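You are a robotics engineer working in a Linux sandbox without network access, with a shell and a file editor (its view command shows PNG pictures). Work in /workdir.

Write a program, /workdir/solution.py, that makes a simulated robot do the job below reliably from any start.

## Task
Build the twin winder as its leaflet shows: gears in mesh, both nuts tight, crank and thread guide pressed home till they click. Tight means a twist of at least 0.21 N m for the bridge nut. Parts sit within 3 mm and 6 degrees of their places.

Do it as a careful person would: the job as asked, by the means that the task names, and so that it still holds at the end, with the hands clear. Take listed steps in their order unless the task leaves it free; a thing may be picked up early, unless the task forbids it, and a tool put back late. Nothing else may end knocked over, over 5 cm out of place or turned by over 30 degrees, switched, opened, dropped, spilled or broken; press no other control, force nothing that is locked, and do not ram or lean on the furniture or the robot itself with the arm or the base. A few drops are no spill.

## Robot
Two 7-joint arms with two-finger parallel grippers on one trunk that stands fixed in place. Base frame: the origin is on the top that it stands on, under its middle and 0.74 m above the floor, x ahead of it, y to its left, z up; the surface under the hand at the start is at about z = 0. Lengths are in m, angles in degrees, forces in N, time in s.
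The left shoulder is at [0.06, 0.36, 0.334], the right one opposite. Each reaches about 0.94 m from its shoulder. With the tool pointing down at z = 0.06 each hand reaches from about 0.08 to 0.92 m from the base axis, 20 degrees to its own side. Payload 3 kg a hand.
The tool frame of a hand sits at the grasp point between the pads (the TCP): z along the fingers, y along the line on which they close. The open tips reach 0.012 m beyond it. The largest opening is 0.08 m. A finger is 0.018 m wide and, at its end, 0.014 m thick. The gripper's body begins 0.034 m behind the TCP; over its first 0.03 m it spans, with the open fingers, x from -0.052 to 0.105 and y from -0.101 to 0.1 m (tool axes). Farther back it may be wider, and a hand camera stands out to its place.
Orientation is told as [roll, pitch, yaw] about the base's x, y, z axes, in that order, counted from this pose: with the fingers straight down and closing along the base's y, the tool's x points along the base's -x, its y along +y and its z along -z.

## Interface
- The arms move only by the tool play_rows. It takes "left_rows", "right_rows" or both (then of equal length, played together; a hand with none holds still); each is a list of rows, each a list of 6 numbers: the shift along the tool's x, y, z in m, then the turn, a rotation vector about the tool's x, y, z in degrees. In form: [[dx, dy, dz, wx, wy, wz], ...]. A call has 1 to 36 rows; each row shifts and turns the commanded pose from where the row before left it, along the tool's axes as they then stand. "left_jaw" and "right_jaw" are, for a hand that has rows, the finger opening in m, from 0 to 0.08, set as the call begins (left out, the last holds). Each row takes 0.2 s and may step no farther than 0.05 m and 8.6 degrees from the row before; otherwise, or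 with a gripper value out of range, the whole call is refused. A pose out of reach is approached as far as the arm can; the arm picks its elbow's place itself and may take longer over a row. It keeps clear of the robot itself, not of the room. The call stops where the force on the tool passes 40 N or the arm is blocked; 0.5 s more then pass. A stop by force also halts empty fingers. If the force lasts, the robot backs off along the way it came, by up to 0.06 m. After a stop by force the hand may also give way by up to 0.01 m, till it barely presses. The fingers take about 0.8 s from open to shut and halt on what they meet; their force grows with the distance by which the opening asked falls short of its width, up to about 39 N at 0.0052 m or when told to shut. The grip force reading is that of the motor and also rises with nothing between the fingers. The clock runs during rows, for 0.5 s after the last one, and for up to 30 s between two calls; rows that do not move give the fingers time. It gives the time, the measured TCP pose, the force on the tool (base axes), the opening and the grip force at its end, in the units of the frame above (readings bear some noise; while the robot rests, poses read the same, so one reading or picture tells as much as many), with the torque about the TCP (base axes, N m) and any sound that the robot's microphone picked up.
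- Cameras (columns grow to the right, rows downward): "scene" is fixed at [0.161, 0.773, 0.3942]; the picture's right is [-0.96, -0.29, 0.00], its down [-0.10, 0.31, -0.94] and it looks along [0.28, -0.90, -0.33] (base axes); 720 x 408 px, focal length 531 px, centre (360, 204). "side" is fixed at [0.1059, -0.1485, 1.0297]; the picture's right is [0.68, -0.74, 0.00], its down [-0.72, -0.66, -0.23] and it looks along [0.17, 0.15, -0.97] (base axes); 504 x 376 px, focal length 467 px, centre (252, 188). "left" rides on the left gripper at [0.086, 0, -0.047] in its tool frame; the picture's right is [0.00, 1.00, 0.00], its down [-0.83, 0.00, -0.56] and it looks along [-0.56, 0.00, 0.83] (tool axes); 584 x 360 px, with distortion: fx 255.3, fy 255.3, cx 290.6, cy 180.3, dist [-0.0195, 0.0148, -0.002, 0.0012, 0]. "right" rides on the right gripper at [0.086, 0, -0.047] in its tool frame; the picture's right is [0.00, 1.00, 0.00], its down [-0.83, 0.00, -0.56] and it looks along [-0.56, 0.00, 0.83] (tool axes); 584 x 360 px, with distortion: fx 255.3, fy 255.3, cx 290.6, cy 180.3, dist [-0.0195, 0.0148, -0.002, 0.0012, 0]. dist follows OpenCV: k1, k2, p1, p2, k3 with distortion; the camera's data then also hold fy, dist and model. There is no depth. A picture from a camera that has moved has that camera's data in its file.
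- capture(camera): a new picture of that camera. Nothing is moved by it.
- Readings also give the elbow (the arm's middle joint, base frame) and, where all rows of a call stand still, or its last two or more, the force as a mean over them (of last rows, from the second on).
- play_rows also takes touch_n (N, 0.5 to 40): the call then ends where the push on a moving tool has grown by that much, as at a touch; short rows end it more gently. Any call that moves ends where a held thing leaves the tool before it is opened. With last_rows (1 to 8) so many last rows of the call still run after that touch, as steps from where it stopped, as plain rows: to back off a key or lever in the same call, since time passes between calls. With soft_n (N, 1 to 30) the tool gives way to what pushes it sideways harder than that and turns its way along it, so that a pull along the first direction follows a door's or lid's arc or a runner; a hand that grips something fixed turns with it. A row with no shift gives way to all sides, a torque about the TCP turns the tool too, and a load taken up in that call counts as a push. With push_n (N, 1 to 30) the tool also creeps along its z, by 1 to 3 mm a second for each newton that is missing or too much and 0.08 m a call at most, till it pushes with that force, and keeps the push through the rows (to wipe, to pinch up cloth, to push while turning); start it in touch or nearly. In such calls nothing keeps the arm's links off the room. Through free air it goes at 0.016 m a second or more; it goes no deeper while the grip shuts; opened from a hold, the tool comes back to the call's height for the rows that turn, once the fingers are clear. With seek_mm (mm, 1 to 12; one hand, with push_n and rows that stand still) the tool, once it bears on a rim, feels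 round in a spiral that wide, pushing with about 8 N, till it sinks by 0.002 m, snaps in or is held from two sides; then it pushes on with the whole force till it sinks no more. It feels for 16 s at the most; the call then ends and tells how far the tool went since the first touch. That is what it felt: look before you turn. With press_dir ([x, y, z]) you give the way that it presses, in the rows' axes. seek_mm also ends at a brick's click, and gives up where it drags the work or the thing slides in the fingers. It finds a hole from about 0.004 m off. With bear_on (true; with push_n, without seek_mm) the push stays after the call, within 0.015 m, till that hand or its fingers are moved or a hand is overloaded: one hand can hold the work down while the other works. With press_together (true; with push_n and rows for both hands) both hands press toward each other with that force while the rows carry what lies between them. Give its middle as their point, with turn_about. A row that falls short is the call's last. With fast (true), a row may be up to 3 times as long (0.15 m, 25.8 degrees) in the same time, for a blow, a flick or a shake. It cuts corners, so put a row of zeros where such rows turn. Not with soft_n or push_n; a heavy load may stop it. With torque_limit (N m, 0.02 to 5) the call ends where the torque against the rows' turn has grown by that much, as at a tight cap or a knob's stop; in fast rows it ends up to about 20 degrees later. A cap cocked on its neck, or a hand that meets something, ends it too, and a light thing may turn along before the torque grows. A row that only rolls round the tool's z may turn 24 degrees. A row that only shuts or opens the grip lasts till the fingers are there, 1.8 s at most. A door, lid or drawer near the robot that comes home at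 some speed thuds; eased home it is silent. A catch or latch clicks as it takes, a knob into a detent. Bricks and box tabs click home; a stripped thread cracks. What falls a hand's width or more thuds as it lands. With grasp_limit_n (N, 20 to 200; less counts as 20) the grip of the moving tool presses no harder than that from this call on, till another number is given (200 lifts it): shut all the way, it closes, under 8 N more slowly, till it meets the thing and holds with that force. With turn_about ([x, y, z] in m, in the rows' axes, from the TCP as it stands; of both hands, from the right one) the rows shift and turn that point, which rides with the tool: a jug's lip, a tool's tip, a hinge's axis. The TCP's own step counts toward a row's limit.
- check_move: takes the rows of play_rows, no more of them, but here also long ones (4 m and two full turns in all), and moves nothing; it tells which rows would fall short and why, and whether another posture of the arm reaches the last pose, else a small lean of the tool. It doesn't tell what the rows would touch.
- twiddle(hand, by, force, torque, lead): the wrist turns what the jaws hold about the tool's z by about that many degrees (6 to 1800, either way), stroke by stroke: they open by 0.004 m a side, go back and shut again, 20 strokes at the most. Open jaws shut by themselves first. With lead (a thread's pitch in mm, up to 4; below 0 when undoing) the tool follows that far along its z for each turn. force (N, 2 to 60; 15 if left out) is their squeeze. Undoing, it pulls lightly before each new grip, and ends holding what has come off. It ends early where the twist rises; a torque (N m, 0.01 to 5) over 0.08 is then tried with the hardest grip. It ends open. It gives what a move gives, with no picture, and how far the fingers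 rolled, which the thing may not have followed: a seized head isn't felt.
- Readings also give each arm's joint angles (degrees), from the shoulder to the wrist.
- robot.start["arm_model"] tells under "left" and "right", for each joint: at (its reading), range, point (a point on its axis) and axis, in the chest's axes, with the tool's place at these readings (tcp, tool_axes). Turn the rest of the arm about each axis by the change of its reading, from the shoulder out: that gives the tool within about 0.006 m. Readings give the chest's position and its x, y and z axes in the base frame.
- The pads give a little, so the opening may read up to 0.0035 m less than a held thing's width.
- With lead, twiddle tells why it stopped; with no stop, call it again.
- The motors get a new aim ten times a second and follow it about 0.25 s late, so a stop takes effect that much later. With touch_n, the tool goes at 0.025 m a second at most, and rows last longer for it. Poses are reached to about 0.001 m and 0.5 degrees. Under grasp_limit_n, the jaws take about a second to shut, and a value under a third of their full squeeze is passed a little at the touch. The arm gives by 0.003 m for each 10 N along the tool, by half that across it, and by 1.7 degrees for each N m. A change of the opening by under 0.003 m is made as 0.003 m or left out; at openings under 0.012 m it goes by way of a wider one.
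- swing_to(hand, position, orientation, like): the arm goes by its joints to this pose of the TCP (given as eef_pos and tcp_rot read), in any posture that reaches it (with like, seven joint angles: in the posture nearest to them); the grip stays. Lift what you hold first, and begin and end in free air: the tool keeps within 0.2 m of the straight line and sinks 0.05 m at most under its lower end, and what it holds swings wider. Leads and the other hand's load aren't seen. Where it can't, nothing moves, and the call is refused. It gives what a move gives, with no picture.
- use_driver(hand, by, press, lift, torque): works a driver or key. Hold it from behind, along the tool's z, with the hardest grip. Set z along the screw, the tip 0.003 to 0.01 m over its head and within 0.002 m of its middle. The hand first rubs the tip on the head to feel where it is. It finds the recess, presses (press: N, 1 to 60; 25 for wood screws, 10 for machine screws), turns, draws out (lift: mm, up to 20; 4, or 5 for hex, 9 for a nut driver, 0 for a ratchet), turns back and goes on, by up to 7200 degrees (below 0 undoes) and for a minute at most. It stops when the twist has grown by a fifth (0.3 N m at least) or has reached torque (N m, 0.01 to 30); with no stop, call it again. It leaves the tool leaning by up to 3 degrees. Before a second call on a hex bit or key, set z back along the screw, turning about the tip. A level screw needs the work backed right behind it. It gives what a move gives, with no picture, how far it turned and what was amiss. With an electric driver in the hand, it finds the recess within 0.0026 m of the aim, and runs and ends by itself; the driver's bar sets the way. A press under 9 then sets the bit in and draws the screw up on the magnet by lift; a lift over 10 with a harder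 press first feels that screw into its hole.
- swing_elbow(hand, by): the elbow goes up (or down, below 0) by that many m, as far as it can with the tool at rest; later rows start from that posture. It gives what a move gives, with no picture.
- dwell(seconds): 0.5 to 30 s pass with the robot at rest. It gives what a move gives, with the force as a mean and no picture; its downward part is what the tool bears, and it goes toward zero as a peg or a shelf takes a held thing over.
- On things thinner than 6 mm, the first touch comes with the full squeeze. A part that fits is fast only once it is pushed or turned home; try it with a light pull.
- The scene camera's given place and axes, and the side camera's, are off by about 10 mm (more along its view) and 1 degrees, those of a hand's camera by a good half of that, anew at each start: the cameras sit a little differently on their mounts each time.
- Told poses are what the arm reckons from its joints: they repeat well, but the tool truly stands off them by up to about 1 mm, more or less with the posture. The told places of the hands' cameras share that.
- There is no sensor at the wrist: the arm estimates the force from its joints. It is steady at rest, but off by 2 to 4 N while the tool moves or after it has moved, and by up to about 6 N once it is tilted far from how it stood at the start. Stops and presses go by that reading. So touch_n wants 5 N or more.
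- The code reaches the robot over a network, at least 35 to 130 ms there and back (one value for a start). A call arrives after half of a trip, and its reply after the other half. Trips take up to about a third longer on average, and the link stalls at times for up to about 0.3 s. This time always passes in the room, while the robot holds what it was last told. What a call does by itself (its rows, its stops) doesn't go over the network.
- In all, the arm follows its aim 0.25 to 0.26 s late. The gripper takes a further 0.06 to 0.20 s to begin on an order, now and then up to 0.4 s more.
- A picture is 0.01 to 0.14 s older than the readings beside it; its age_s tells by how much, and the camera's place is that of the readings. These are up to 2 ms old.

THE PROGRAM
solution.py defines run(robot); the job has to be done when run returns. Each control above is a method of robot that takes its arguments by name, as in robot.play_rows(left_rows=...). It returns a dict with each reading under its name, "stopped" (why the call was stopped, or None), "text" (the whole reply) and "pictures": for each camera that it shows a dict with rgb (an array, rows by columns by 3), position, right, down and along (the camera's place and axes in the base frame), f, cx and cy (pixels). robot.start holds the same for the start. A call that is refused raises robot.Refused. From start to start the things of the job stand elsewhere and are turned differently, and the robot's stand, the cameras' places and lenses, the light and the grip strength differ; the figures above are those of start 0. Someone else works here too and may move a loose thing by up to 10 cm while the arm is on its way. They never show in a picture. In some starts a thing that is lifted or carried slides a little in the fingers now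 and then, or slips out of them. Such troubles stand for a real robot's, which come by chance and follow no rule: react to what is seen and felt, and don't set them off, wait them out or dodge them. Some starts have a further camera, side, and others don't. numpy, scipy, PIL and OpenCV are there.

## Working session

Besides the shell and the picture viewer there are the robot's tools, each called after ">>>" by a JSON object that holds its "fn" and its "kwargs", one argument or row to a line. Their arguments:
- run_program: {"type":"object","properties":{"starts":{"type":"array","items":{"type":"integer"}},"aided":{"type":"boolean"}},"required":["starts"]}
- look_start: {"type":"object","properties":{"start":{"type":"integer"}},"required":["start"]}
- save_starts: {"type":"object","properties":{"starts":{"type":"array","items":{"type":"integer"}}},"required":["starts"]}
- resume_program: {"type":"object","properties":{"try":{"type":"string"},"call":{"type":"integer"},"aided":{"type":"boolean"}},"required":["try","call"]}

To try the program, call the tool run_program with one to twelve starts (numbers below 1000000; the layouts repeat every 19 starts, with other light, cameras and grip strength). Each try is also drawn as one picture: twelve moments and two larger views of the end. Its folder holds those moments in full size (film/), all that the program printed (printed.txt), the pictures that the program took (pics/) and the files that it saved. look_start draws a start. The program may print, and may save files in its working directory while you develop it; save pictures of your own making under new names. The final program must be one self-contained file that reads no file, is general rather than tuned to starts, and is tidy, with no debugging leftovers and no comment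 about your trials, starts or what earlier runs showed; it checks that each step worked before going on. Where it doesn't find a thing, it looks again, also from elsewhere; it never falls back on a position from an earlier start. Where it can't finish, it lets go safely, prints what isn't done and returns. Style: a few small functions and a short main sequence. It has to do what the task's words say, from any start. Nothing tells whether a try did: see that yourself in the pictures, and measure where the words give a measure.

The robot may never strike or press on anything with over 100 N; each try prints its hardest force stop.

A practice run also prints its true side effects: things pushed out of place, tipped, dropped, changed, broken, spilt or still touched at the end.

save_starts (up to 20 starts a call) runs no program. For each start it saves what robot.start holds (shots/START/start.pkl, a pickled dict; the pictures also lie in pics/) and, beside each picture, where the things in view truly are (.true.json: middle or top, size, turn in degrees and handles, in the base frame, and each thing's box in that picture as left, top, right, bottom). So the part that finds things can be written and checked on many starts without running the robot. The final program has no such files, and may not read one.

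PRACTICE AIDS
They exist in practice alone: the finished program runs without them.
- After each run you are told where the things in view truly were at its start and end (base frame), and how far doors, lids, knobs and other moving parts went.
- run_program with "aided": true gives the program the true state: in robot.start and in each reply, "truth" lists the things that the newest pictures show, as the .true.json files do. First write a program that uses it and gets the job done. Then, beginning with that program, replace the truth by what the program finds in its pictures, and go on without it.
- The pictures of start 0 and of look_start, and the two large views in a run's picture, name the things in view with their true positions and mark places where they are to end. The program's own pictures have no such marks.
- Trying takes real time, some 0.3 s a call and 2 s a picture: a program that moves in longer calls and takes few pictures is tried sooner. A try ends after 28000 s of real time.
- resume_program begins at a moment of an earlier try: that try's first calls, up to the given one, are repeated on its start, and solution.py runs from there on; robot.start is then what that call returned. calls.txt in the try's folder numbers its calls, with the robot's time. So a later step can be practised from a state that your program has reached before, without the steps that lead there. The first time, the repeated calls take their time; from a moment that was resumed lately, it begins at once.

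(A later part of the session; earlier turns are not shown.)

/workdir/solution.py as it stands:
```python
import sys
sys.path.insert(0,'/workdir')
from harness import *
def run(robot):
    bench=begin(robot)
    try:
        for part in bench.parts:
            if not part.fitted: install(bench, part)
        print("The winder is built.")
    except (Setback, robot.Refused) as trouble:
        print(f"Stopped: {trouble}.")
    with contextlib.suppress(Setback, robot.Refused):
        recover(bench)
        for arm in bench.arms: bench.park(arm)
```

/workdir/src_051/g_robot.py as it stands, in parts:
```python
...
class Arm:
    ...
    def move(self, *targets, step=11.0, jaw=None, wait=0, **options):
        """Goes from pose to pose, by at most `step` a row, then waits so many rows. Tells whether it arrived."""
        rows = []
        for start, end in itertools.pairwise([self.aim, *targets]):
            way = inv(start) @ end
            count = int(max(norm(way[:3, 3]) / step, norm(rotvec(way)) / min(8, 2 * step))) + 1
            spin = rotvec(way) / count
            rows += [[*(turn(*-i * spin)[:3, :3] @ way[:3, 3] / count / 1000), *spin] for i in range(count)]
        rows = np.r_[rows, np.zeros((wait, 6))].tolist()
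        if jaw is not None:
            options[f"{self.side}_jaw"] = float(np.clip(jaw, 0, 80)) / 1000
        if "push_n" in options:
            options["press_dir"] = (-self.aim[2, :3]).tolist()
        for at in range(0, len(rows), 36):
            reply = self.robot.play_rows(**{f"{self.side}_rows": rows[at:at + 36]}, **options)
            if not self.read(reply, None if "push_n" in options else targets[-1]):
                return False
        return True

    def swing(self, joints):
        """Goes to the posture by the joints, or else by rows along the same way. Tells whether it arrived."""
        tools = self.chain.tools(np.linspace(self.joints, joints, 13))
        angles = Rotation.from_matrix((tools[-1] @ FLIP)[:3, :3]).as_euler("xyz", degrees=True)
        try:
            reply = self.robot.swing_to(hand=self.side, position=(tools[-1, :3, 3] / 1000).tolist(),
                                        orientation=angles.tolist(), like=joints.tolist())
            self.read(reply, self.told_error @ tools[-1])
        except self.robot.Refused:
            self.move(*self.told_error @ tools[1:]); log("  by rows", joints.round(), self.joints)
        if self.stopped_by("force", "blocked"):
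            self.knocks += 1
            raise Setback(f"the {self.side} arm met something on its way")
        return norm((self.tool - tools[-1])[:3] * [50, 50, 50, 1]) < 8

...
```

```bash
cd /workdir && sed -n 345,615p runs/051_start115/calls.txt | sed 's/ s / /;s/play_rows/P/;s/swing_to/S/;s/capture/C/;s/twiddle/T/' | awk '{printf "%s%s%.1f ", (NR%10==1?"\n"$1": ":""),$3,$2-t; t=$2}'; echo; ls runs/051_start115/pics | grep png | sort -n | awk -F_ '$1>380' | tr '\n' ' '; grep "^plan" runs/053_start115/log.txt | cut -c1-150 | tail -9
```

```text
345: C673.8 S1.7 S5.7 C0.2 P2.8 C0.2 P2.3 P1.4 P2.3 S3.5 
355: P2.2 C0.2 P1.3 P1.6 P1.3 C0.1 P1.5 P1.8 P1.6 P1.6 
365: S1.1 P2.0 P1.6 T39.6 P0.9 T30.4 P1.3 T39.3 P1.3 T30.8 
375: P1.3 T35.3 P2.2 P1.4 P6.6 P1.5 P1.6 S3.6 P1.8 P4.5 
385: P1.6 S6.2 C0.1 P2.8 C0.2 P2.5 P1.6 P2.2 S2.0 P2.2 
395: C0.1 P1.3 P1.9 P1.0 P1.7 S1.0 P2.1 P1.6 T31.1 P1.4 
405: T31.0 P1.4 T40.6 P1.3 T39.8 P1.3 T27.6 P2.2 P1.5 P6.6 
415: P1.4 P1.7 S3.8 P1.8 P4.7 P1.7 S3.7 S2.8 S2.9 S2.7 
425: C0.1 P3.1 C0.1 P2.5 P1.6 P2.3 C0.1 S3.1 S3.0 S2.3 
435: C0.2 C0.1 P2.2 C0.1 P2.4 P1.6 P1.0 P1.5 S3.0 S3.0 
445: S1.7 S2.0 P2.7 C0.1 P1.3 P2.1 P1.1 P1.8 S1.4 P2.2 
455: P5.2 P1.6 S3.9 S3.3 C0.2 P2.2 C0.1 P2.3 P1.7 P2.0 
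465: S2.3 S2.7 S3.1 P1.8 C0.1 P1.3 P5.0 P3.9 P3.8 P1.5 
475: P1.8 S5.3 P2.0 P3.7 P1.7 S1.6 S1.6 S2.4 C0.2 P2.2 
485: C0.2 P2.5 P1.6 P2.0 S2.3 S1.6 P2.0 C0.1 P1.4 P5.0 
495: P1.0 P1.9 S0.9 P2.0 P3.7 P1.6 S1.4 S2.5 C0.1 P2.8 
505: C0.2 P2.3 P1.6 P2.3 S2.9 P2.0 C0.1 P1.4 P3.3 P1.5 
515: P1.6 S1.0 P2.0 P3.9 P1.7 S2.3 C0.1 P2.9 C0.1 P2.5 
525: P1.7 P2.2 S1.8 P2.2 C0.2 P1.3 P3.1 P1.0 P1.6 S1.0 
535: P2.1 P3.9 P1.6 S3.8 S3.1 S3.0 S3.0 C0.1 P2.9 C0.1 
545: P2.5 P1.7 P2.2 C0.1 S2.8 S1.7 P5.7 P6.8 P6.9 P2.4 
555: S3.9 P2.6 P4.4 P1.0 P2.2 S3.2 S1.8 C0.1 S2.5 C0.1 
565: S2.4 C0.1 S2.3 C0.2 S7.3 C0.3 S1.9 C0.1 S4.5 C0.1 
575: P2.8 C0.2 P2.3 P1.6 P2.3 C0.1 S3.4 S2.4 S1.6 S1.5 
585: S3.5 S3.4 C0.1 C0.2 P1.5 C0.1 P2.3 P1.5 P1.0 P1.4 
595: S3.2 S2.0 S2.2 S2.2 P5.0 P1.8 C0.2 P1.3 P2.5 P1.0 
605: P1.5 S2.0 P1.6 P5.0 P1.5 S2.7 S2.6 
381_left.png 389_left.png 392_left.png 394_left.png 401_left.png 405_left.png 435_left.png 437_left.png 443_left.png 477_right.png 479_right.png 483_right.png 487_right.png 488_left.png 490_left.png 500_left.png 512_left.png 514_left.png 522_left.png 536_left.png 539_left.png 546_left.png 557_left.png 559_left.png 565_left.png 575_left.png 578_left.png 584_left.png 597_right.png 599_right.png 603_right.png 621_right.png 623_right.png 625_right.png 627_right.png 629_right.png 631_right.png 633_right.png 635_right.png 639_right.png 646_right.png 647_left.png 649_left.png 662_left.png plan bar [415. -70.  19.] 0 seat 0 4.9 left slant 13 12 at [ -1. -20.  13.] 46 [ 61  13  -8 128 -16  31 -22]
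plan nut [ 433. -243.    9.] 0 seat 0 1.3 left slant 0 0 at [-0.  0. 16.] 43 [58 37  0 87  0 55 39]
plan nut [ 309. -235.    9.] 0 seat 0 0.8 left slant 0 0 at [-0.  0. 16.] 43 [ 67  26   0 105   0  47  -7]
plan guide [ 436. -452.    7.] 72 air 0 4.7 right slant 10 82 at [-8.  1.  3.] 24 [ -14   -7   -2  153   12   41 -133]
plan red reel [ 212. -413.    9.] 0 seat 0 4.9 left slant 22 22 at [ 1.  1. 43.] 45 [ 41  67  57  63 -33  64 -67]
plan green reel [ 270. -365.    9.] 0 seat 0 2.0 left slant 0 0 at [ 0.  0. 41.] 45 [ 40  62  56  67 -50  73 -41]
plan red bobbin [ 244. -300.    9.] 0 seat 0 1.3 left slant 0 0 at [ 0.  0. 14.] 39 [ 57  35  19  93 -14  53 -52]
plan green bobbin [180. -86.   9.] 0 seat 0 0.8 left slant 0 0 at [-0.  0. 14.] 39 [ 75   0   0 144   0  35  60]
plan crank [ 411. -360.   19.] 87 air 0 6.1 right slant 6 89 at [30.  8. 14.] 41 [ -1  -9   3 154  -6  38 -23]
```

```bash
cd /workdir && ./mk && cp solution.py sol_054.py && cp -r src src_054 && python3 -m pyflakes solution.py 2>&1 | head; grep -n -i "open(\|pickle\|start [0-9]\|truth\|debug" solution.py
```

```text
1728 lines; over 120 columns: 0
python3.13: No module named pyflakes
```

>>> {"fn": "run_program", "kwargs": {
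  "starts": [128,129,130,131,132,133,134,135,136,137,138,139]
}}

```text
start 128: the program ran to its end; ended at 1421 s after 576 calls; force stops 2, the hardest at 58 N; side effects: none; picture: runs/054_start128/film.png
truly, at the start (base frame, m): brass bush middle [0.234, 0.04, 0.018], turned 3.0 degrees; brass bush middle [0.426, 0.12, 0.018], turned 157.0 degrees; brass bush middle [0.424, -0.012, 0.018], turned -104.0 degrees; brass bush middle [0.39, 0.145, 0.018], turned -90.0 degrees; big gear middle [0.236, 0.305, 0.049], turned 91.0 degrees; spindle gear middle [0.178, 0.105, 0.033], turned 52.0 degrees; idler gear middle [0.143, 0.179, 0.015], turned -162.0 degrees; spindle gear middle [0.477, 0.214, 0.042], turned 139.0 degrees; bridge bar middle [0.465, -0.02, 0.023], turned -90.0 degrees; spacer tube middle [0.192, -0.213, 0.025], turned 140.0 degrees; red thread bobbin middle [0.295, -0.25, 0.016], turned -90.0 degrees; red thread reel middle [0.278, -0.371, 0.033], turned -127.0 degrees; spacer tube middle [0.295, -0.185, 0.025], turned -90.0 degrees; green thread bobbin middle [0.245, -0.074, 0.016], turned 136.0 degrees; green thread reel middle [0.32, -0.315, 0.033], turned -90.0 degrees; bridge nut middle [0.36, -0.185, 0.016], turned -90.0 degrees
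truly, at the end (base frame, m): brass bush middle [0.317, 0.032, 0.024], turned 2.0 degrees; brass bush middle [0.317, -0.01, 0.024], turned 157.0 degrees; brass bush middle [0.318, -0.04, 0.025], turned 9.0 degrees; brass bush middle [0.317, -0.07, 0.024], turned -45.0 degrees; big gear middle [0.318, 0.032, 0.059], turned 169.0 degrees; spindle gear middle [0.317, -0.07, 0.052], turned 88.0 degrees; idler gear middle [0.317, -0.04, 0.045], turned 99.0 degrees; spindle gear middle [0.318, -0.01, 0.052], turned 91.0 degrees; bridge bar middle [0.318, -0.019, 0.061], turned -90.0 degrees; spacer tube middle [0.317, 0.08, 0.041], turned 141.0 degrees; red thread bobbin middle [0.318, -0.01, 0.074], turned -121.0 degrees; red thread reel middle [0.377, -0.01, 0.049], turned -82.0 degrees; spacer tube middle [0.317, -0.12, 0.041], turned -75.0 degrees; green thread bobbin middle [0.317, -0.07, 0.074], turned 107.0 degrees; green thread reel middle [0.378, -0.07, 0.049], turned 105.0 degrees; bridge nut middle [0.317, 0.08, 0.072], turned 152.0 degrees
Setback: the nut has slipped.
Setback: the guide has slipped.
The winder is built.

start 129: the program ran to its end; ended at 1394 s after 547 calls; force stops 0; side effects: none; picture: runs/054_start129/film.png
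truly, at the start (base frame, m): brass bush middle [0.239, 0.062, 0.018], turned 30.0 degrees; brass bush middle [0.451, 0.147, 0.018], turned 179.0 degrees; brass bush middle [0.28, 0.191, 0.018], turned -79.0 degrees; brass bush middle [0.491, 0.14, 0.018], turned 125.0 degrees; big gear middle [0.263, 0.286, 0.046], turned -80.0 degrees; spindle gear middle [0.246, 0.011, 0.042], turned -132.0 degrees; idler gear middle [0.178, 0.109, 0.025], turned 164.0 degrees; spindle gear middle [0.479, 0.231, 0.042], turned -70.0 degrees; bridge bar middle [0.465, -0.02, 0.023], turned -90.0 degrees; spacer tube middle [0.204, -0.145, 0.025], turned 103.0 degrees; red thread bobbin middle [0.295, -0.25, 0.016], turned -90.0 degrees; red thread reel middle [0.251, -0.4, 0.024], turned 102.0 degrees; spacer tube middle [0.295, -0.185, 0.025], turned -90.0 degrees; green thread bobbin middle [0.149, -0.2, 0.007], turned 155.0 degrees; green thread reel middle [0.283, -0.427, 0.015], turned 3.0 degrees; bridge nut middle [0.348, -0.219, 0.016], turned -85.0 degrees
truly, at the end (base frame, m): brass bush middle [0.318, 0.032, 0.024], turned 33.0 degrees; brass bush middle [0.318, -0.04, 0.024], turned -105.0 degrees; brass bush middle [0.317, -0.069, 0.024], turned -31.0 degrees; brass bush middle [0.318, -0.009, 0.024], turned -96.0 degrees; big gear middle [0.318, 0.031, 0.059], turned 72.0 degrees; spindle gear middle [0.317, -0.069, 0.052], turned -122.0 degrees; idler gear middle [0.318, -0.039, 0.044], turned -160.0 degrees; spindle gear middle [0.318, -0.01, 0.052], turned -60.0 degrees; bridge bar middle [0.317, -0.02, 0.061], turned -90.0 degrees; spacer tube middle [0.317, -0.12, 0.041], turned 103.0 degrees; red thread bobbin middle [0.318, -0.009, 0.074], turned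 179.0 degrees; red thread reel middle [0.377, -0.009, 0.049], turned 27.0 degrees; spacer tube middle [0.318, 0.081, 0.041], turned -75.0 degrees; green thread bobbin middle [0.318, -0.069, 0.074], turned -129.0 degrees; green thread reel middle [0.377, -0.07, 0.049], turned 30.0 degrees; bridge nut middle [0.318, -0.12, 0.072], turned -91.0 degrees
Setback: the big gear is not where it was.
Setback: the big gear is not home.
The winder is built.

start 130: the program ran to its end; ended at 1428 s after 580 calls; force stops 0; side effects: none; picture: runs/054_start130/film.png
truly, at the start (base frame, m): brass bush middle [0.205, 0.062, 0.018], turned 127.0 degrees; brass bush middle [0.328, 0.096, 0.018], turned -95.0 degrees; brass bush middle [0.438, 0.104, 0.018], turned 124.0 degrees; brass bush middle [0.37, 0.094, 0.018], turned 167.0 degrees; big gear middle [0.144, 0.233, 0.049], turned 134.0 degrees; spindle gear middle [0.198, -0.066, 0.042], turned 54.0 degrees; idler gear middle [0.107, 0.023, 0.025], turned -171.0 degrees; spindle gear middle [0.423, 0.182, 0.042], turned -116.0 degrees; bridge bar middle [0.415, -0.07, 0.023], turned -90.0 degrees; spacer tube middle [0.142, -0.246, 0.025], turned 20.0 degrees; red thread bobbin middle [0.245, -0.3, 0.016], turned -90.0 degrees; red thread reel middle [0.282, -0.427, 0.033], turned 58.0 degrees; spacer tube middle [0.286, -0.227, 0.025], turned 138.0 degrees; green thread bobbin middle [0.192, -0.194, 0.016], turned -118.0 degrees; green thread reel middle [0.222, -0.462, 0.015], turned 2.0 degrees; bridge nut middle [0.334, -0.234, 0.016], turned -143.0 degrees
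truly, at the end (base frame, m): brass bush middle [0.267, -0.018, 0.024], turned 142.0 degrees; brass bush middle [0.267, -0.119, 0.024], turned -2.0 degrees; brass bush middle [0.267, -0.059, 0.024], turned 36.0 degrees; brass bush middle [0.267, -0.089, 0.024], turned -118.0 degrees; big gear middle [0.267, -0.018, 0.059], turned -120.0 degrees; spindle gear middle [0.267, -0.119, 0.052], turned 0.0 degrees; idler gear middle [0.267, -0.089, 0.044], turned -159.0 degrees; spindle gear middle [0.267, -0.059, 0.052], turned 89.0 degrees; bridge bar middle [0.268, -0.07, 0.061], turned -90.0 degrees; spacer tube middle [0.268, 0.031, 0.041], turned -25.0 degrees; red thread bobbin middle [0.267, -0.059, 0.074], turned 1.0 degrees; red thread reel middle [0.327, -0.059, 0.049], turned -92.0 degrees; spacer tube middle [0.267, -0.169, 0.041], turned 138.0 degrees; green thread bobbin middle [0.267, -0.119, 0.074], turned -42.0 degrees; green thread reel middle [0.328, -0.12, 0.049], turned 121.0 degrees; bridge nut middle [0.267, 0.031, 0.072], turned 106.0 degrees
Setback: the crank is not where it was.
The winder is built.

start 131: the program ran to its end; ended at 2525 s after 1095 calls; force stops 0; side effects: none; picture: runs/054_start131/film.png
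truly, at the start (base frame, m): brass bush middle [0.256, 0.32, 0.018], turned 168.0 degrees; brass bush middle [0.305, 0.224, 0.018], turned -94.0 degrees; brass bush middle [0.396, 0.211, 0.018], turned -108.0 degrees; brass bush middle [0.36, -0.132, 0.018], turned 179.0 degrees; big gear middle [0.315, 0.343, 0.049], turned -87.0 degrees; spindle gear middle [0.103, 0.18, 0.033], turned 52.0 degrees; idler gear middle [0.167, 0.048, 0.034], turned 2.0 degrees; spindle gear middle [0.455, 0.284, 0.033], turned -5.0 degrees; bridge bar middle [0.415, 0.03, 0.023], turned -90.0 degrees; spacer tube middle [0.131, -0.135, 0.016], turned 165.0 degrees; red thread bobbin middle [0.245, -0.2, 0.016], turned -90.0 degrees; red thread reel middle [0.2, -0.265, 0.033], turned -90.0 degrees; spacer tube middle [0.33, -0.186, 0.025], turned 173.0 degrees; green thread bobbin middle [0.089, -0.224, 0.007], turned -42.0 degrees; green thread reel middle [0.204, -0.372, 0.015], turned 7.0 degrees; bridge nut middle [0.241, -0.144, 0.016], turned -98.0 degrees
truly, at the end (base frame, m): brass bush middle [0.268, -0.02, 0.024], turned 104.0 degrees; brass bush middle [0.267, 0.041, 0.024], turned -138.0 degrees; brass bush middle [0.268, 0.01, 0.024], turned -172.0 degrees; brass bush middle [0.267, 0.082, 0.024], turned -173.0 degrees; big gear middle [0.268, 0.083, 0.059], turned 30.0 degrees; spindle gear middle [0.268, -0.02, 0.052], turned 10.0 degrees; idler gear middle [0.268, 0.011, 0.044], turned -28.0 degrees; spindle gear middle [0.267, 0.041, 0.052], turned -47.0 degrees; bridge bar middle [0.268, 0.03, 0.061], turned -90.0 degrees; spacer tube middle [0.268, 0.131, 0.041], turned 131.0 degrees; red thread bobbin middle [0.267, 0.041, 0.074], turned -14.0 degrees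; red thread reel middle [0.327, 0.041, 0.049], turned 179.0 degrees; spacer tube middle [0.267, -0.069, 0.041], turned 173.0 degrees; green thread bobbin middle [0.268, -0.02, 0.074], turned 165.0 degrees; green thread reel middle [0.327, -0.02, 0.049], turned 60.0 degrees; bridge nut middle [0.267, 0.13, 0.072], turned -117.0 degrees
Setback: the bush is not where it was.
Setback: the bush is not where it was.
Setback: the bush is not where it was.
Setback: the bush is not where it was.
Setback: no hand gets round the bush.
Setback: the bush is not where it was.
Setback: the idler gear is not where it was.
Setback: the idler gear is not home.
Setback: the spindle gear is not where it was.
Setback: no hand gets round the spindle gear.
Setback: the guide does not go in.
Setback: the guide is not to be seen.
Setback: the guide has slipped.
Setback: the guide has slipped.
The winder is built.

start 132: the program ran to its end; ended at 1533 s after 619 calls; force stops 0; side effects: none; picture: runs/054_start132/film.png
truly, at the start (base frame, m): brass bush middle [0.385, 0.216, 0.018], turned 92.0 degrees; brass bush middle [0.29, 0.045, 0.018], turned -90.0 degrees; brass bush middle [0.484, 0.069, 0.018], turned -115.0 degrees; brass bush middle [0.306, 0.088, 0.018], turned 178.0 degrees; big gear middle [0.176, 0.116, 0.04], turned 65.0 degrees; spindle gear middle [0.294, 0.16, 0.042], turned 179.0 degrees; idler gear middle [0.144, -0.096, 0.025], turned 69.0 degrees; spindle gear middle [0.48, 0.174, 0.042], turned 86.0 degrees; bridge bar middle [0.465, -0.12, 0.023], turned -90.0 degrees; spacer tube middle [0.229, -0.244, 0.025], turned -156.0 degrees; red thread bobbin middle [0.295, -0.35, 0.016], turned -90.0 degrees; red thread reel middle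 [0.304, -0.527, 0.015], turned 10.0 degrees; spacer tube middle [0.308, -0.27, 0.025], turned 49.0 degrees; green thread bobbin middle [0.24, -0.129, 0.016], turned -144.0 degrees; green thread reel middle [0.32, -0.415, 0.033], turned -90.0 degrees; bridge nut middle [0.36, -0.285, 0.016], turned -90.0 degrees
truly, at the end (base frame, m): brass bush middle [0.318, -0.141, 0.024], turned 122.0 degrees; brass bush middle [0.318, -0.11, 0.024], turned -30.0 degrees; brass bush middle [0.317, -0.068, 0.024], turned 159.0 degrees; brass bush middle [0.318, -0.17, 0.024], turned -137.0 degrees; big gear middle [0.317, -0.069, 0.059], turned 145.0 degrees; spindle gear middle [0.318, -0.169, 0.052], turned 151.0 degrees; idler gear middle [0.318, -0.14, 0.044], turned 79.0 degrees; spindle gear middle [0.318, -0.11, 0.052], turned 151.0 degrees; bridge bar middle [0.318, -0.12, 0.061], turned -90.0 degrees; spacer tube middle [0.318, -0.22, 0.041], turned -51.0 degrees; red thread bobbin middle [0.318, -0.11, 0.074], turned -149.0 degrees; red thread reel middle [0.378, -0.111, 0.049], turned -26.0 degrees; spacer tube middle [0.318, -0.02, 0.041], turned 64.0 degrees; green thread bobbin middle [0.318, -0.169, 0.074], turned 172.0 degrees; green thread reel middle [0.378, -0.17, 0.049], turned 120.0 degrees; bridge nut middle [0.318, -0.22, 0.072], turned -135.0 degrees
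Setback: the big gear has slipped.
Setback: the nut has slipped.
Setback: the fingers did not get round the guide.
Setback: the crank has slipped.
The winder is built.

start 133: the program ran to its end; ended at 1475 s after 589 calls; force stops 0; side effects: none; picture: runs/054_start133/film.png
truly, at the start (base frame, m): brass bush middle [0.237, 0.097, 0.018], turned -170.0 degrees; brass bush middle [0.356, 0.144, 0.018], turned -28.0 degrees; brass bush middle [0.49, 0.182, 0.018], turned -140.0 degrees; brass bush middle [0.431, 0.164, 0.018], turned 70.0 degrees; big gear middle [0.151, 0.09, 0.04], turned 75.0 degrees; spindle gear middle [0.15, 0.214, 0.01], turned 135.0 degrees; idler gear middle [0.306, 0.302, 0.034], turned 12.0 degrees; spindle gear middle [0.505, 0.267, 0.033], turned -168.0 degrees; bridge bar middle [0.465, -0.02, 0.023], turned -90.0 degrees; spacer tube middle [0.239, -0.09, 0.025], turned 31.0 degrees; red thread bobbin middle [0.295, -0.25, 0.016], turned -90.0 degrees; red thread reel middle [0.248, -0.396, 0.024], turned 43.0 degrees; spacer tube middle [0.295, -0.185, 0.025], turned -90.0 degrees; green thread bobbin middle [0.184, -0.314, 0.012], turned 102.0 degrees; green thread reel middle [0.312, -0.412, 0.015], turned -177.0 degrees; bridge nut middle [0.344, -0.208, 0.016], turned 41.0 degrees
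truly, at the end (base frame, m): brass bush middle [0.317, 0.033, 0.024], turned -176.0 degrees; brass bush middle [0.317, -0.01, 0.024], turned -22.0 degrees; brass bush middle [0.318, -0.039, 0.024], turned -114.0 degrees; brass bush middle [0.317, -0.069, 0.024], turned -3.0 degrees; big gear middle [0.318, 0.032, 0.059], turned 60.0 degrees; spindle gear middle [0.317, -0.009, 0.052], turned 179.0 degrees; idler gear middle [0.318, -0.039, 0.044], turned -119.0 degrees; spindle gear middle [0.317, -0.07, 0.052], turned -31.0 degrees; bridge bar middle [0.318, -0.02, 0.061], turned -90.0 degrees; spacer tube middle [0.318, 0.081, 0.041], turned -58.0 degrees; red thread bobbin middle [0.317, -0.009, 0.074], turned -171.0 degrees; red thread reel middle [0.377, -0.009, 0.049], turned -31.0 degrees; spacer tube middle [0.318, -0.119, 0.041], turned -15.0 degrees; green thread bobbin middle [0.317, -0.069, 0.074], turned -90.0 degrees; green thread reel middle [0.377, -0.07, 0.049], turned -45.0 degrees; bridge nut middle [0.317, -0.12, 0.072], turned 24.0 degrees
Setback: the nut is not where it was.
Setback: there is no room for the fingers at the green bobbin.
The winder is built.

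start 134: the program ran to its end; ended at 1434 s after 559 calls; force stops 0; side effects: none; picture: runs/054_start134/film.png
truly, at the start (base frame, m): brass bush middle [0.127, 0.193, 0.009], turned -65.0 degrees; brass bush middle [0.406, 0.132, 0.018], turned -83.0 degrees; brass bush middle [0.422, 0.083, 0.018], turned 74.0 degrees; brass bush middle [0.315, 0.127, 0.018], turned 14.0 degrees; big gear middle [0.212, 0.27, 0.049], turned -84.0 degrees; spindle gear middle [0.325, 0.213, 0.042], turned -25.0 degrees; idler gear middle [0.115, 0.084, 0.025], turned 174.0 degrees; spindle gear middle [0.432, 0.229, 0.042], turned 130.0 degrees; bridge bar middle [0.415, -0.07, 0.023], turned -90.0 degrees; spacer tube middle [0.097, -0.128, 0.016], turned 117.0 degrees; red thread bobbin middle [0.245, -0.3, 0.016], turned -90.0 degrees; red thread reel middle [0.212, -0.413, 0.033], turned 4.0 degrees; spacer tube middle [0.295, -0.283, 0.025], turned 44.0 degrees; green thread bobbin middle [0.18, -0.086, 0.016], turned -113.0 degrees; green thread reel middle [0.27, -0.365, 0.033], turned -90.0 degrees; bridge nut middle [0.31, -0.235, 0.016], turned -90.0 degrees
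truly, at the end (base frame, m): brass bush middle [0.268, -0.12, 0.024], turned 39.0 degrees; brass bush middle [0.268, -0.018, 0.024], turned 178.0 degrees; brass bush middle [0.268, -0.059, 0.024], turned -31.0 degrees; brass bush middle [0.268, -0.09, 0.024], turned 15.0 degrees; big gear middle [0.269, -0.019, 0.059], turned 1.0 degrees; spindle gear middle [0.268, -0.12, 0.052], turned -60.0 degrees; idler gear middle [0.269, -0.089, 0.044], turned -140.0 degrees; spindle gear middle [0.268, -0.059, 0.052], turned -152.0 degrees; bridge bar middle [0.269, -0.07, 0.061], turned -90.0 degrees; spacer tube middle [0.267, 0.031, 0.041], turned 118.0 degrees; red thread bobbin middle [0.268, -0.059, 0.074], turned 12.0 degrees; red thread reel middle [0.327, -0.059, 0.049], turned -70.0 degrees; spacer tube middle [0.268, -0.169, 0.041], turned -135.0 degrees; green thread bobbin middle [0.268, -0.12, 0.074], turned -144.0 degrees; green thread reel middle [0.328, -0.12, 0.049], turned 15.0 degrees; bridge nut middle [0.268, 0.031, 0.072], turned -155.0 degrees
Setback: the bush has slipped.
The winder is built.

start 135: the program ran to its end; ended at 1575 s after 658 calls; force stops 0; side effects: none; picture: runs/054_start135/film.png
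truly, at the start (base frame, m): brass bush middle [0.244, 0.044, 0.018], turned 140.0 degrees; brass bush middle [0.484, 0.204, 0.018], turned 130.0 degrees; brass bush middle [0.297, 0.148, 0.018], turned 36.0 degrees; brass bush middle [0.425, -0.142, 0.018], turned -48.0 degrees; big gear middle [0.163, 0.228, 0.04], turned 89.0 degrees; spindle gear middle [0.383, 0.318, 0.042], turned 52.0 degrees; idler gear middle [0.14, 0.128, 0.025], turned -56.0 degrees; spindle gear middle [0.452, 0.286, 0.042], turned 78.0 degrees; bridge bar middle [0.465, -0.02, 0.023], turned -90.0 degrees; spacer tube middle [0.212, -0.037, 0.025], turned -25.0 degrees; red thread bobbin middle [0.295, -0.25, 0.016], turned -90.0 degrees; red thread reel middle [0.25, -0.315, 0.033], turned -90.0 degrees; spacer tube middle [0.261, -0.185, 0.025], turned -113.0 degrees; green thread bobbin middle [0.183, -0.281, 0.012], turned -177.0 degrees; green thread reel middle [0.32, -0.371, 0.033], turned 111.0 degrees; bridge nut middle [0.356, -0.213, 0.016], turned -166.0 degrees
truly, at the end (base frame, m): brass bush middle [0.318, 0.033, 0.024], turned -119.0 degrees; brass bush middle [0.317, -0.039, 0.024], turned -111.0 degrees; brass bush middle [0.317, -0.009, 0.024], turned -131.0 degrees; brass bush middle [0.317, -0.07, 0.024], turned 58.0 degrees; big gear middle [0.318, 0.032, 0.059], turned 167.0 degrees; spindle gear middle [0.317, -0.009, 0.052], turned 148.0 degrees; idler gear middle [0.318, -0.039, 0.044], turned 0.0 degrees; spindle gear middle [0.317, -0.07, 0.052], turned 150.0 degrees; bridge bar middle [0.317, -0.019, 0.061], turned -90.0 degrees; spacer tube middle [0.317, 0.081, 0.041], turned -39.0 degrees; red thread bobbin middle [0.317, -0.009, 0.074], turned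 40.0 degrees; red thread reel middle [0.378, -0.01, 0.049], turned 30.0 degrees; spacer tube middle [0.317, -0.119, 0.041], turned -99.0 degrees; green thread bobbin middle [0.317, -0.07, 0.074], turned -16.0 degrees; green thread reel middle [0.378, -0.07, 0.049], turned 81.0 degrees; bridge nut middle [0.317, 0.081, 0.072], turned -90.0 degrees
Setback: the bush is not home.
Setback: the bush is not home.
Setback: the bush is not home.
Setback: the spindle gear has slipped.
Setback: the bar has slipped.
The winder is built.

start 136: the program ran to its end; ended at 1303 s after 511 calls; force stops 0; side effects: none; picture: runs/054_start136/film.png
truly, at the start (base frame, m): brass bush middle [0.362, 0.304, 0.018], turned 78.0 degrees; brass bush middle [0.363, 0.125, 0.018], turned 36.0 degrees; brass bush middle [0.452, 0.146, 0.018], turned -68.0 degrees; brass bush middle [0.494, 0.184, 0.018], turned 3.0 degrees; big gear middle [0.199, 0.083, 0.049], turned -76.0 degrees; spindle gear middle [0.184, 0.178, 0.033], turned 154.0 degrees; idler gear middle [0.17, 0.279, 0.025], turned 139.0 degrees; spindle gear middle [0.497, 0.244, 0.042], turned 51.0 degrees; bridge bar middle [0.465, -0.02, 0.023], turned -90.0 degrees; spacer tube middle [0.202, -0.109, 0.025], turned 109.0 degrees; red thread bobbin middle [0.295, -0.25, 0.016], turned -90.0 degrees; red thread reel middle [0.268, -0.32, 0.033], turned -114.0 degrees; spacer tube middle [0.281, -0.165, 0.025], turned 145.0 degrees; green thread bobbin middle [0.068, -0.214, 0.007], turned 29.0 degrees; green thread reel middle [0.273, -0.417, 0.015], turned 5.0 degrees; bridge nut middle [0.36, -0.234, 0.016], turned -13.0 degrees
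truly, at the end (base frame, m): brass bush middle [0.318, -0.01, 0.024], turned -101.0 degrees; brass bush middle [0.318, -0.04, 0.024], turned 18.0 degrees; brass bush middle [0.317, -0.07, 0.024], turned -158.0 degrees; brass bush middle [0.318, 0.032, 0.024], turned 95.0 degrees; big gear middle [0.318, 0.031, 0.059], turned -36.0 degrees; spindle gear middle [0.317, -0.07, 0.052], turned 180.0 degrees; idler gear middle [0.318, -0.04, 0.044], turned -160.0 degrees; spindle gear middle [0.317, -0.01, 0.052], turned -91.0 degrees; bridge bar middle [0.318, -0.019, 0.061], turned -90.0 degrees; spacer tube middle [0.318, -0.12, 0.041], turned 63.0 degrees; red thread bobbin middle [0.317, -0.01, 0.074], turned 44.0 degrees; red thread reel middle [0.378, -0.01, 0.049], turned 21.0 degrees; spacer tube middle [0.317, 0.08, 0.041], turned -110.0 degrees; green thread bobbin middle [0.317, -0.07, 0.074], turned -107.0 degrees; green thread reel middle [0.378, -0.069, 0.049], turned -135.0 degrees; bridge nut middle [0.317, 0.08, 0.072], turned -18.0 degrees
The winder is built.

start 137: the program ran to its end; ended at 1564 s after 664 calls; force stops 0; side effects: none; picture: runs/054_start137/film.png
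truly, at the start (base frame, m): brass bush middle [0.233, 0.077, 0.018], turned 97.0 degrees; brass bush middle [0.491, 0.118, 0.018], turned -135.0 degrees; brass bush middle [0.32, 0.162, 0.018], turned 76.0 degrees; brass bush middle [0.426, 0.158, 0.018], turned -78.0 degrees; big gear middle [0.162, 0.228, 0.037], turned 22.0 degrees; spindle gear middle [0.383, 0.266, 0.042], turned 22.0 degrees; idler gear middle [0.179, 0.095, 0.025], turned 18.0 degrees; spindle gear middle [0.498, 0.27, 0.042], turned -118.0 degrees; bridge bar middle [0.465, -0.02, 0.023], turned -90.0 degrees; spacer tube middle [0.109, -0.059, 0.016], turned -127.0 degrees; red thread bobbin middle [0.295, -0.25, 0.016], turned -90.0 degrees; red thread reel middle [0.295, -0.327, 0.033], turned 12.0 degrees; spacer tube middle [0.289, -0.169, 0.025], turned -61.0 degrees; green thread bobbin middle [0.183, -0.316, 0.012], turned 78.0 degrees; green thread reel middle [0.298, -0.405, 0.024], turned -108.0 degrees; bridge nut middle [0.369, -0.221, 0.016], turned 159.0 degrees
truly, at the end (base frame, m): brass bush middle [0.317, -0.04, 0.024], turned -28.0 degrees; brass bush middle [0.317, -0.07, 0.024], turned 178.0 degrees; big gear middle [0.317, 0.031, 0.059], turned 121.0 degrees; spindle gear middle [0.317, -0.07, 0.052], turned -179.0 degrees; idler gear middle [0.317, -0.04, 0.044], turned 41.0 degrees; spindle gear middle [0.317, -0.01, 0.052], turned -92.0 degrees; bridge bar middle [0.318, -0.02, 0.061], turned -90.0 degrees; spacer tube middle [0.317, -0.12, 0.041], turned -97.0 degrees; red thread bobbin middle [0.317, -0.01, 0.074], turned -152.0 degrees; red thread reel middle [0.377, -0.011, 0.049], turned -61.0 degrees; spacer tube middle [0.318, 0.081, 0.041],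 turned -59.0 degrees; green thread bobbin middle [0.317, -0.07, 0.074], turned 139.0 degrees; green thread reel middle [0.377, -0.07, 0.049], turned 167.0 degrees; bridge nut middle [0.317, -0.12, 0.072], turned -158.0 degrees; bridge nut middle [0.317, 0.08, 0.072], turned 136.0 degrees; crank middle [0.317, 0.016, 0.103], turned -90.0 degrees
Setback: the green reel has slipped.
Setback: there is no room for the fingers at the green bobbin.
Setback: the crank has slipped.
Setback: no hand gets round the crank.
The winder is built.

start 138: the program ran to its end; ended at 1413 s after 550 calls; force stops 1, the hardest at 40 N; side effects: none; picture: runs/054_start138/film.png
truly, at the start (base frame, m): brass bush middle [0.348, 0.17, 0.018], turned -98.0 degrees; brass bush middle [0.329, 0.058, 0.018], turned -80.0 degrees; brass bush middle [0.287, 0.074, 0.018], turned 170.0 degrees; brass bush middle [0.248, 0.101, 0.018], turned -12.0 degrees; big gear middle [0.18, -0.101, 0.049], turned 5.0 degrees; spindle gear middle [0.202, 0.176, 0.042], turned 155.0 degrees; idler gear middle [0.097, -0.093, 0.025], turned 25.0 degrees; spindle gear middle [0.448, 0.159, 0.042], turned -77.0 degrees; bridge bar middle [0.415, -0.12, 0.023], turned -90.0 degrees; spacer tube middle [0.164, -0.452, 0.025], turned -6.0 degrees; red thread bobbin middle [0.245, -0.35, 0.016], turned -90.0 degrees; red thread reel middle [0.213, -0.42, 0.033], turned 151.0 degrees; spacer tube middle [0.335, -0.332, 0.025], turned -106.0 degrees; green thread bobbin middle [0.055, -0.221, 0.007], turned 27.0 degrees; green thread reel middle [0.268, -0.516, 0.015], turned 172.0 degrees; bridge nut middle [0.256, -0.3, 0.016], turned 130.0 degrees
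truly, at the end (base frame, m): brass bush middle [0.267, -0.11, 0.024], turned -112.0 degrees; brass bush middle [0.267, -0.14, 0.024], turned -7.0 degrees; brass bush middle [0.267, -0.17, 0.025], turned 4.0 degrees; brass bush middle [0.267, -0.068, 0.024], turned 17.0 degrees; big gear middle [0.267, -0.069, 0.059], turned 167.0 degrees; spindle gear middle [0.268, -0.171, 0.052], turned 152.0 degrees; idler gear middle [0.267, -0.14, 0.044], turned -161.0 degrees; spindle gear middle [0.267, -0.11, 0.052], turned -30.0 degrees; bridge bar middle [0.268, -0.121, 0.061], turned -90.0 degrees; spacer tube middle [0.268, -0.02, 0.041], turned 114.0 degrees; red thread bobbin middle [0.267, -0.11, 0.074], turned 45.0 degrees; red thread reel middle [0.327, -0.109, 0.049], turned 62.0 degrees; spacer tube middle [0.268, -0.22, 0.041], turned 118.0 degrees; green thread bobbin middle [0.269, -0.172, 0.075], turned -108.0 degrees; green thread reel middle [0.328, -0.17, 0.049], turned -90.0 degrees; bridge nut middle [0.267, -0.02, 0.072], turned -146.0 degrees
The winder is built.

start 139: the program ran to its end; ended at 1484 s after 606 calls; force stops 0; side effects: none; picture: runs/054_start139/film.png
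truly, at the start (base frame, m): brass bush middle [0.092, 0.12, 0.009], turned 70.0 degrees; brass bush middle [0.438, 0.155, 0.018], turned -18.0 degrees; brass bush middle [0.424, 0.091, 0.018], turned 113.0 degrees; brass bush middle [0.479, 0.14, 0.018], turned 63.0 degrees; big gear middle [0.246, 0.184, 0.046], turned 28.0 degrees; spindle gear middle [0.17, 0.239, 0.033], turned 21.0 degrees; idler gear middle [0.247, 0.3, 0.034], turned -177.0 degrees; spindle gear middle [0.531, 0.232, 0.01], turned 107.0 degrees; bridge bar middle [0.465, -0.02, 0.023], turned -90.0 degrees; spacer tube middle [0.24, -0.065, 0.025], turned 109.0 degrees; red thread bobbin middle [0.295, -0.25, 0.016], turned -90.0 degrees; red thread reel middle [0.31, -0.413, 0.015], turned 177.0 degrees; spacer tube middle [0.295, -0.185, 0.025], turned -90.0 degrees; green thread bobbin middle [0.139, -0.202, 0.007], turned 4.0 degrees; green thread reel middle [0.32, -0.315, 0.033], turned -90.0 degrees; bridge nut middle [0.36, -0.185, 0.016], turned -90.0 degrees
truly, at the end (base frame, m): brass bush middle [0.318, -0.04, 0.025], turned 103.0 degrees; brass bush middle [0.318, -0.009, 0.024], turned 80.0 degrees; brass bush middle [0.318, -0.069, 0.024], turned 72.0 degrees; brass bush middle [0.318, 0.032, 0.024], turned 155.0 degrees; big gear middle [0.318, 0.031, 0.059], turned -12.0 degrees; spindle gear middle [0.318, -0.069, 0.052], turned 90.0 degrees; idler gear middle [0.318, -0.04, 0.045], turned -60.0 degrees; spindle gear middle [0.318, -0.01, 0.052], turned 121.0 degrees; bridge bar middle [0.318, -0.02, 0.061], turned -90.0 degrees; spacer tube middle [0.317, 0.08, 0.041], turned 4.0 degrees; red thread bobbin middle [0.318, -0.01, 0.074], turned 42.0 degrees;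 red thread reel middle [0.377, -0.009, 0.049], turned -45.0 degrees; spacer tube middle [0.317, -0.12, 0.041], turned -30.0 degrees; green thread bobbin middle [0.318, -0.069, 0.074], turned 80.0 degrees; green thread reel middle [0.378, -0.07, 0.049], turned -120.0 degrees; bridge nut middle [0.317, 0.08, 0.072], turned -107.0 degrees
Setback: the spindle gear is not home.
The winder is built.
```

```bash
cd /workdir && cmp solution.py sol_054.py && echo same && wc -l solution.py && ls runs | grep '^054' && ls runs/054_start128 runs/054_start128/film && grep -nE "open\(|imwrite|np\.save|pickle|truth|debug|DEBUG" solution.py | head
```

```text
same
1727 solution.py
054_start128
054_start129
054_start130
054_start131
054_start132
054_start133
054_start134
054_start135
054_start136
054_start137
054_start138
054_start139
runs/054_start128:
calls.txt
film
film.png
pics
printed.txt
solution.py

runs/054_start128/film:
00_0s.png
01_39s.png
02_82s.png
03_144s.png
04_206s.png
05_287s.png
06_402s.png
07_555s.png
08_837s.png
09_1052s.png
10_1233s.png
11_1421s.png
```

View /workdir/runs/054_start128/film.png

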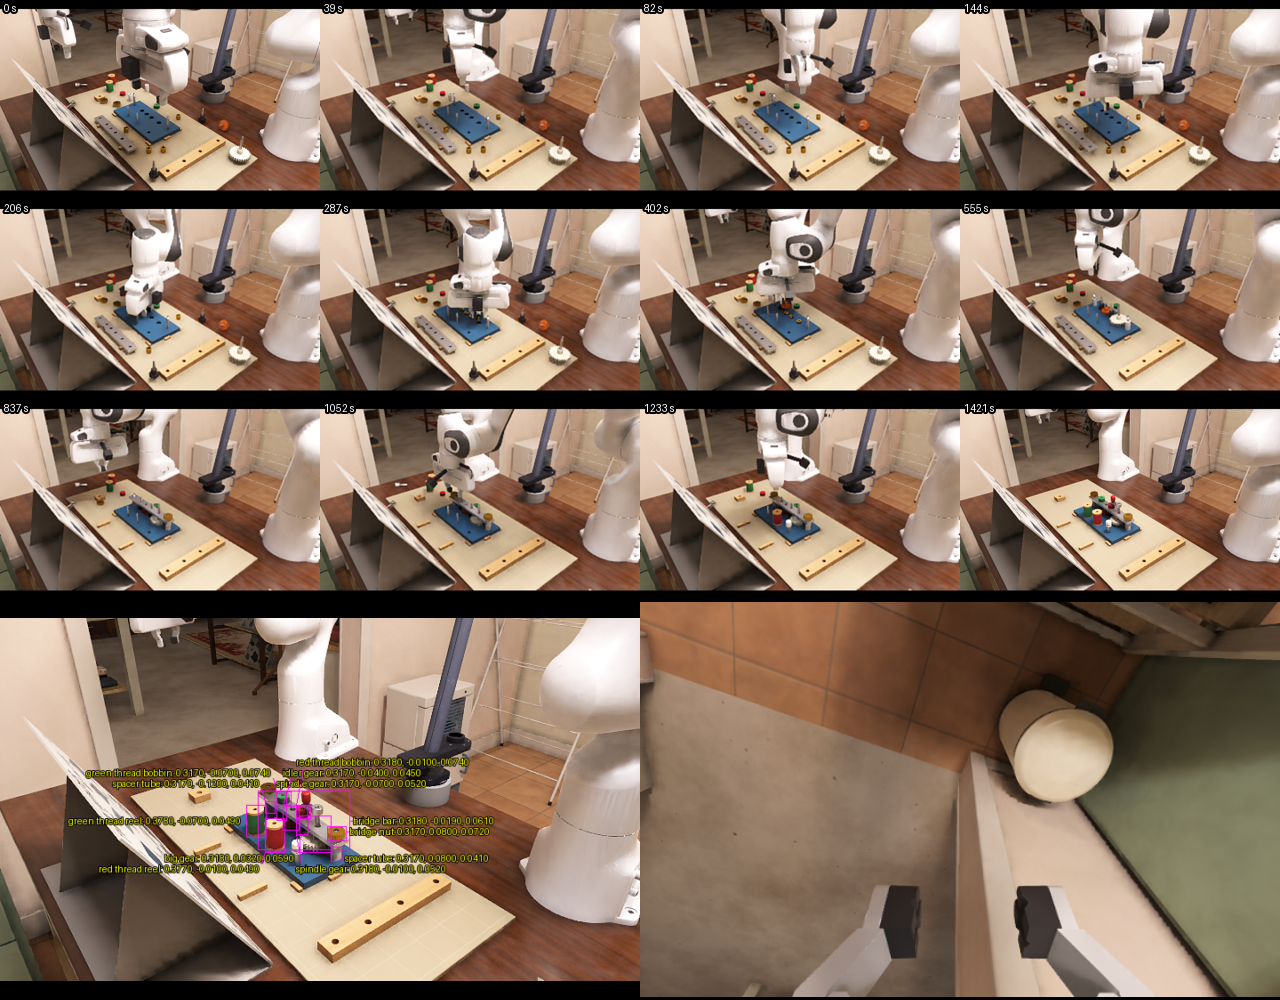

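```bash
cd /workdir && for s in 128 131 138; do echo "== $s"; cat runs/054_start$s/printed.txt | tail -50; done; for s in $(seq 128 139); do cmp solution.py runs/054_start$s/solution.py; done; python3 -c "
from PIL import Image
print(Image.open('runs/054_start128/film.png').size)"
```

```text
== 128
Setback: the nut has slipped.
Setback: the guide has slipped.
The winder is built.
== 131
Setback: the bush is not where it was.
Setback: the bush is not where it was.
Setback: the bush is not where it was.
Setback: the bush is not where it was.
Setback: no hand gets round the bush.
Setback: the bush is not where it was.
Setback: the idler gear is not where it was.
Setback: the idler gear is not home.
Setback: the spindle gear is not where it was.
Setback: no hand gets round the spindle gear.
Setback: the guide does not go in.
Setback: the guide is not to be seen.
Setback: the guide has slipped.
Setback: the guide has slipped.
The winder is built.
== 138
The winder is built.
(1280, 1000)
```

```bash
cd /workdir && python3 - <<'E'
import glob, numpy as np, cv2
tiles=[]
for s in range(128,140):
    f=sorted(glob.glob(f'runs/054_start{s}/film/11_*.png'))[0]
    im=cv2.imread(f)
    hsv=cv2.cvtColor(im,cv2.COLOR_BGR2HSV)
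    m=((hsv[...,0]>95)&(hsv[...,0]<115)&(hsv[...,1]>110)&(hsv[...,2]>50)).astype(np.uint8)
    m=cv2.morphologyEx(m,cv2.MORPH_CLOSE,np.ones((15,15),np.uint8))
    n,l,st,c=cv2.connectedComponentsWithStats(m)
    H,W=im.shape[:2]
    best=max(range(1,n),key=lambda i: st[i,4]/(1+(np.hypot(c[i][0]-W/2,c[i][1]-H*0.6)/80)**4))
    cx,cy=c[best]
    x0=int(np.clip(cx-100,0,W-200)); y0=int(np.clip(cy-95,0,H-150))
    t=cv2.resize(im[y0:y0+150,x0:x0+200],(520,390),interpolation=cv2.INTER_CUBIC)
    cv2.putText(t,str(s),(5,22),0,0.7,(0,255,255),2)
    tiles.append(t); print(s,im.shape)
cv2.imwrite('/tmp/end054.png',np.vstack([np.hstack(tiles[i:i+3]) for i in range(0,12,3)]))
E
for s in $(seq 128 139); do echo "== $s"; cat runs/054_start$s/printed.txt; done; ls runs/054_start128/pics | tail
```

```text
128 (400, 640, 3)
129 (400, 640, 3)
== 128
Setback: the nut has slipped.
Setback: the guide has slipped.
The winder is built.
== 129
Setback: the big gear is not where it was.
Setback: the big gear is not home.
The winder is built.
== 130
Setback: the crank is not where it was.
The winder is built.
== 131
Setback: the bush is not where it was.
Setback: the bush is not where it was.
Setback: the bush is not where it was.
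Setback: the bush is not where it was.
Setback: no hand gets round the bush.
Setback: the bush is not where it was.
Setback: the idler gear is not where it was.
Setback: the idler gear is not home.
Setback: the spindle gear is not where it was.
Setback: no hand gets round the spindle gear.
Setback: the guide does not go in.
Setback: the guide is not to be seen.
Setback: the guide has slipped.
Setback: the guide has slipped.
The winder is built.
== 132
Setback: the big gear has slipped.
Setback: the nut has slipped.
Setback: the fingers did not get round the guide.
Setback: the crank has slipped.
The winder is built.
== 133
Setback: the nut is not where it was.
Setback: there is no room for the fingers at the green bobbin.
The winder is built.
== 134
Setback: the bush has slipped.
The winder is built.
== 135
Setback: the bush is not home.
Setback: the bush is not home.
Setback: the bush is not home.
Setback: the spindle gear has slipped.
Setback: the bar has slipped.
The winder is built.
== 136
The winder is built.
== 137
Setback: the green reel has slipped.
Setback: there is no room for the fingers at the green bobbin.
Setback: the crank has slipped.
Setback: no hand gets round the crank.
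The winder is built.
== 138
The winder is built.
== 139
Setback: the spindle gear is not home.
The winder is built.
601_right.json
601_right.png
607_right.json
607_right.png
608_left.json
608_left.png
610_left.json
610_left.png
620_left.json
620_left.pngTraceback (most recent call last):
  File "<stdin>", line 11, in <module>
ValueError: max() iterable argument is empty
```

View /tmp/end054.png

```text
The path /tmp/end054.png does not exist. Please provide a valid path.
```

```bash
cd /workdir && python3 - <<'E'
import glob, numpy as np, cv2
tiles=[]
for s in range(128,140):
    f=sorted(glob.glob(f'runs/054_start{s}/film/11_*.png'))[0]
    im=cv2.imread(f)
    big=cv2.imread(f'runs/054_start{s}/film.png')[600:1000,:640].astype(int)
    m=(big[...,0]>220)&(big[...,2]>220)&(big[...,1]<60)
    H,W=im.shape[:2]
    if m.sum()>20:
        ys,xs=np.nonzero(m); cx,cy=np.median(xs),np.median(ys)
    else: cx,cy=W/2,H/2
    x0=int(np.clip(cx-100,0,W-200)); y0=int(np.clip(cy-70,0,H-150))
    t=cv2.resize(im[y0:y0+150,x0:x0+200],(520,390),interpolation=cv2.INTER_CUBIC)
    cv2.putText(t,str(s),(5,22),0,0.7,(0,255,255),2)
    tiles.append(t); print(s,im.shape,m.sum())
cv2.imwrite('/tmp/end054.png',np.vstack([np.hstack(tiles[i:i+3]) for i in range(0,12,3)]))
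E
```

```text
128 (400, 640, 3) 235
129 (400, 640, 3) 137
130 (400, 640, 3) 0
131 (400, 640, 3) 291
132 (400, 640, 3) 257
133 (400, 640, 3) 234
134 (400, 640, 3) 266
135 (400, 640, 3) 0
136 (400, 640, 3) 229
137 (400, 640, 3) 379
138 (400, 640, 3) 207
139 (400, 640, 3) 71
```

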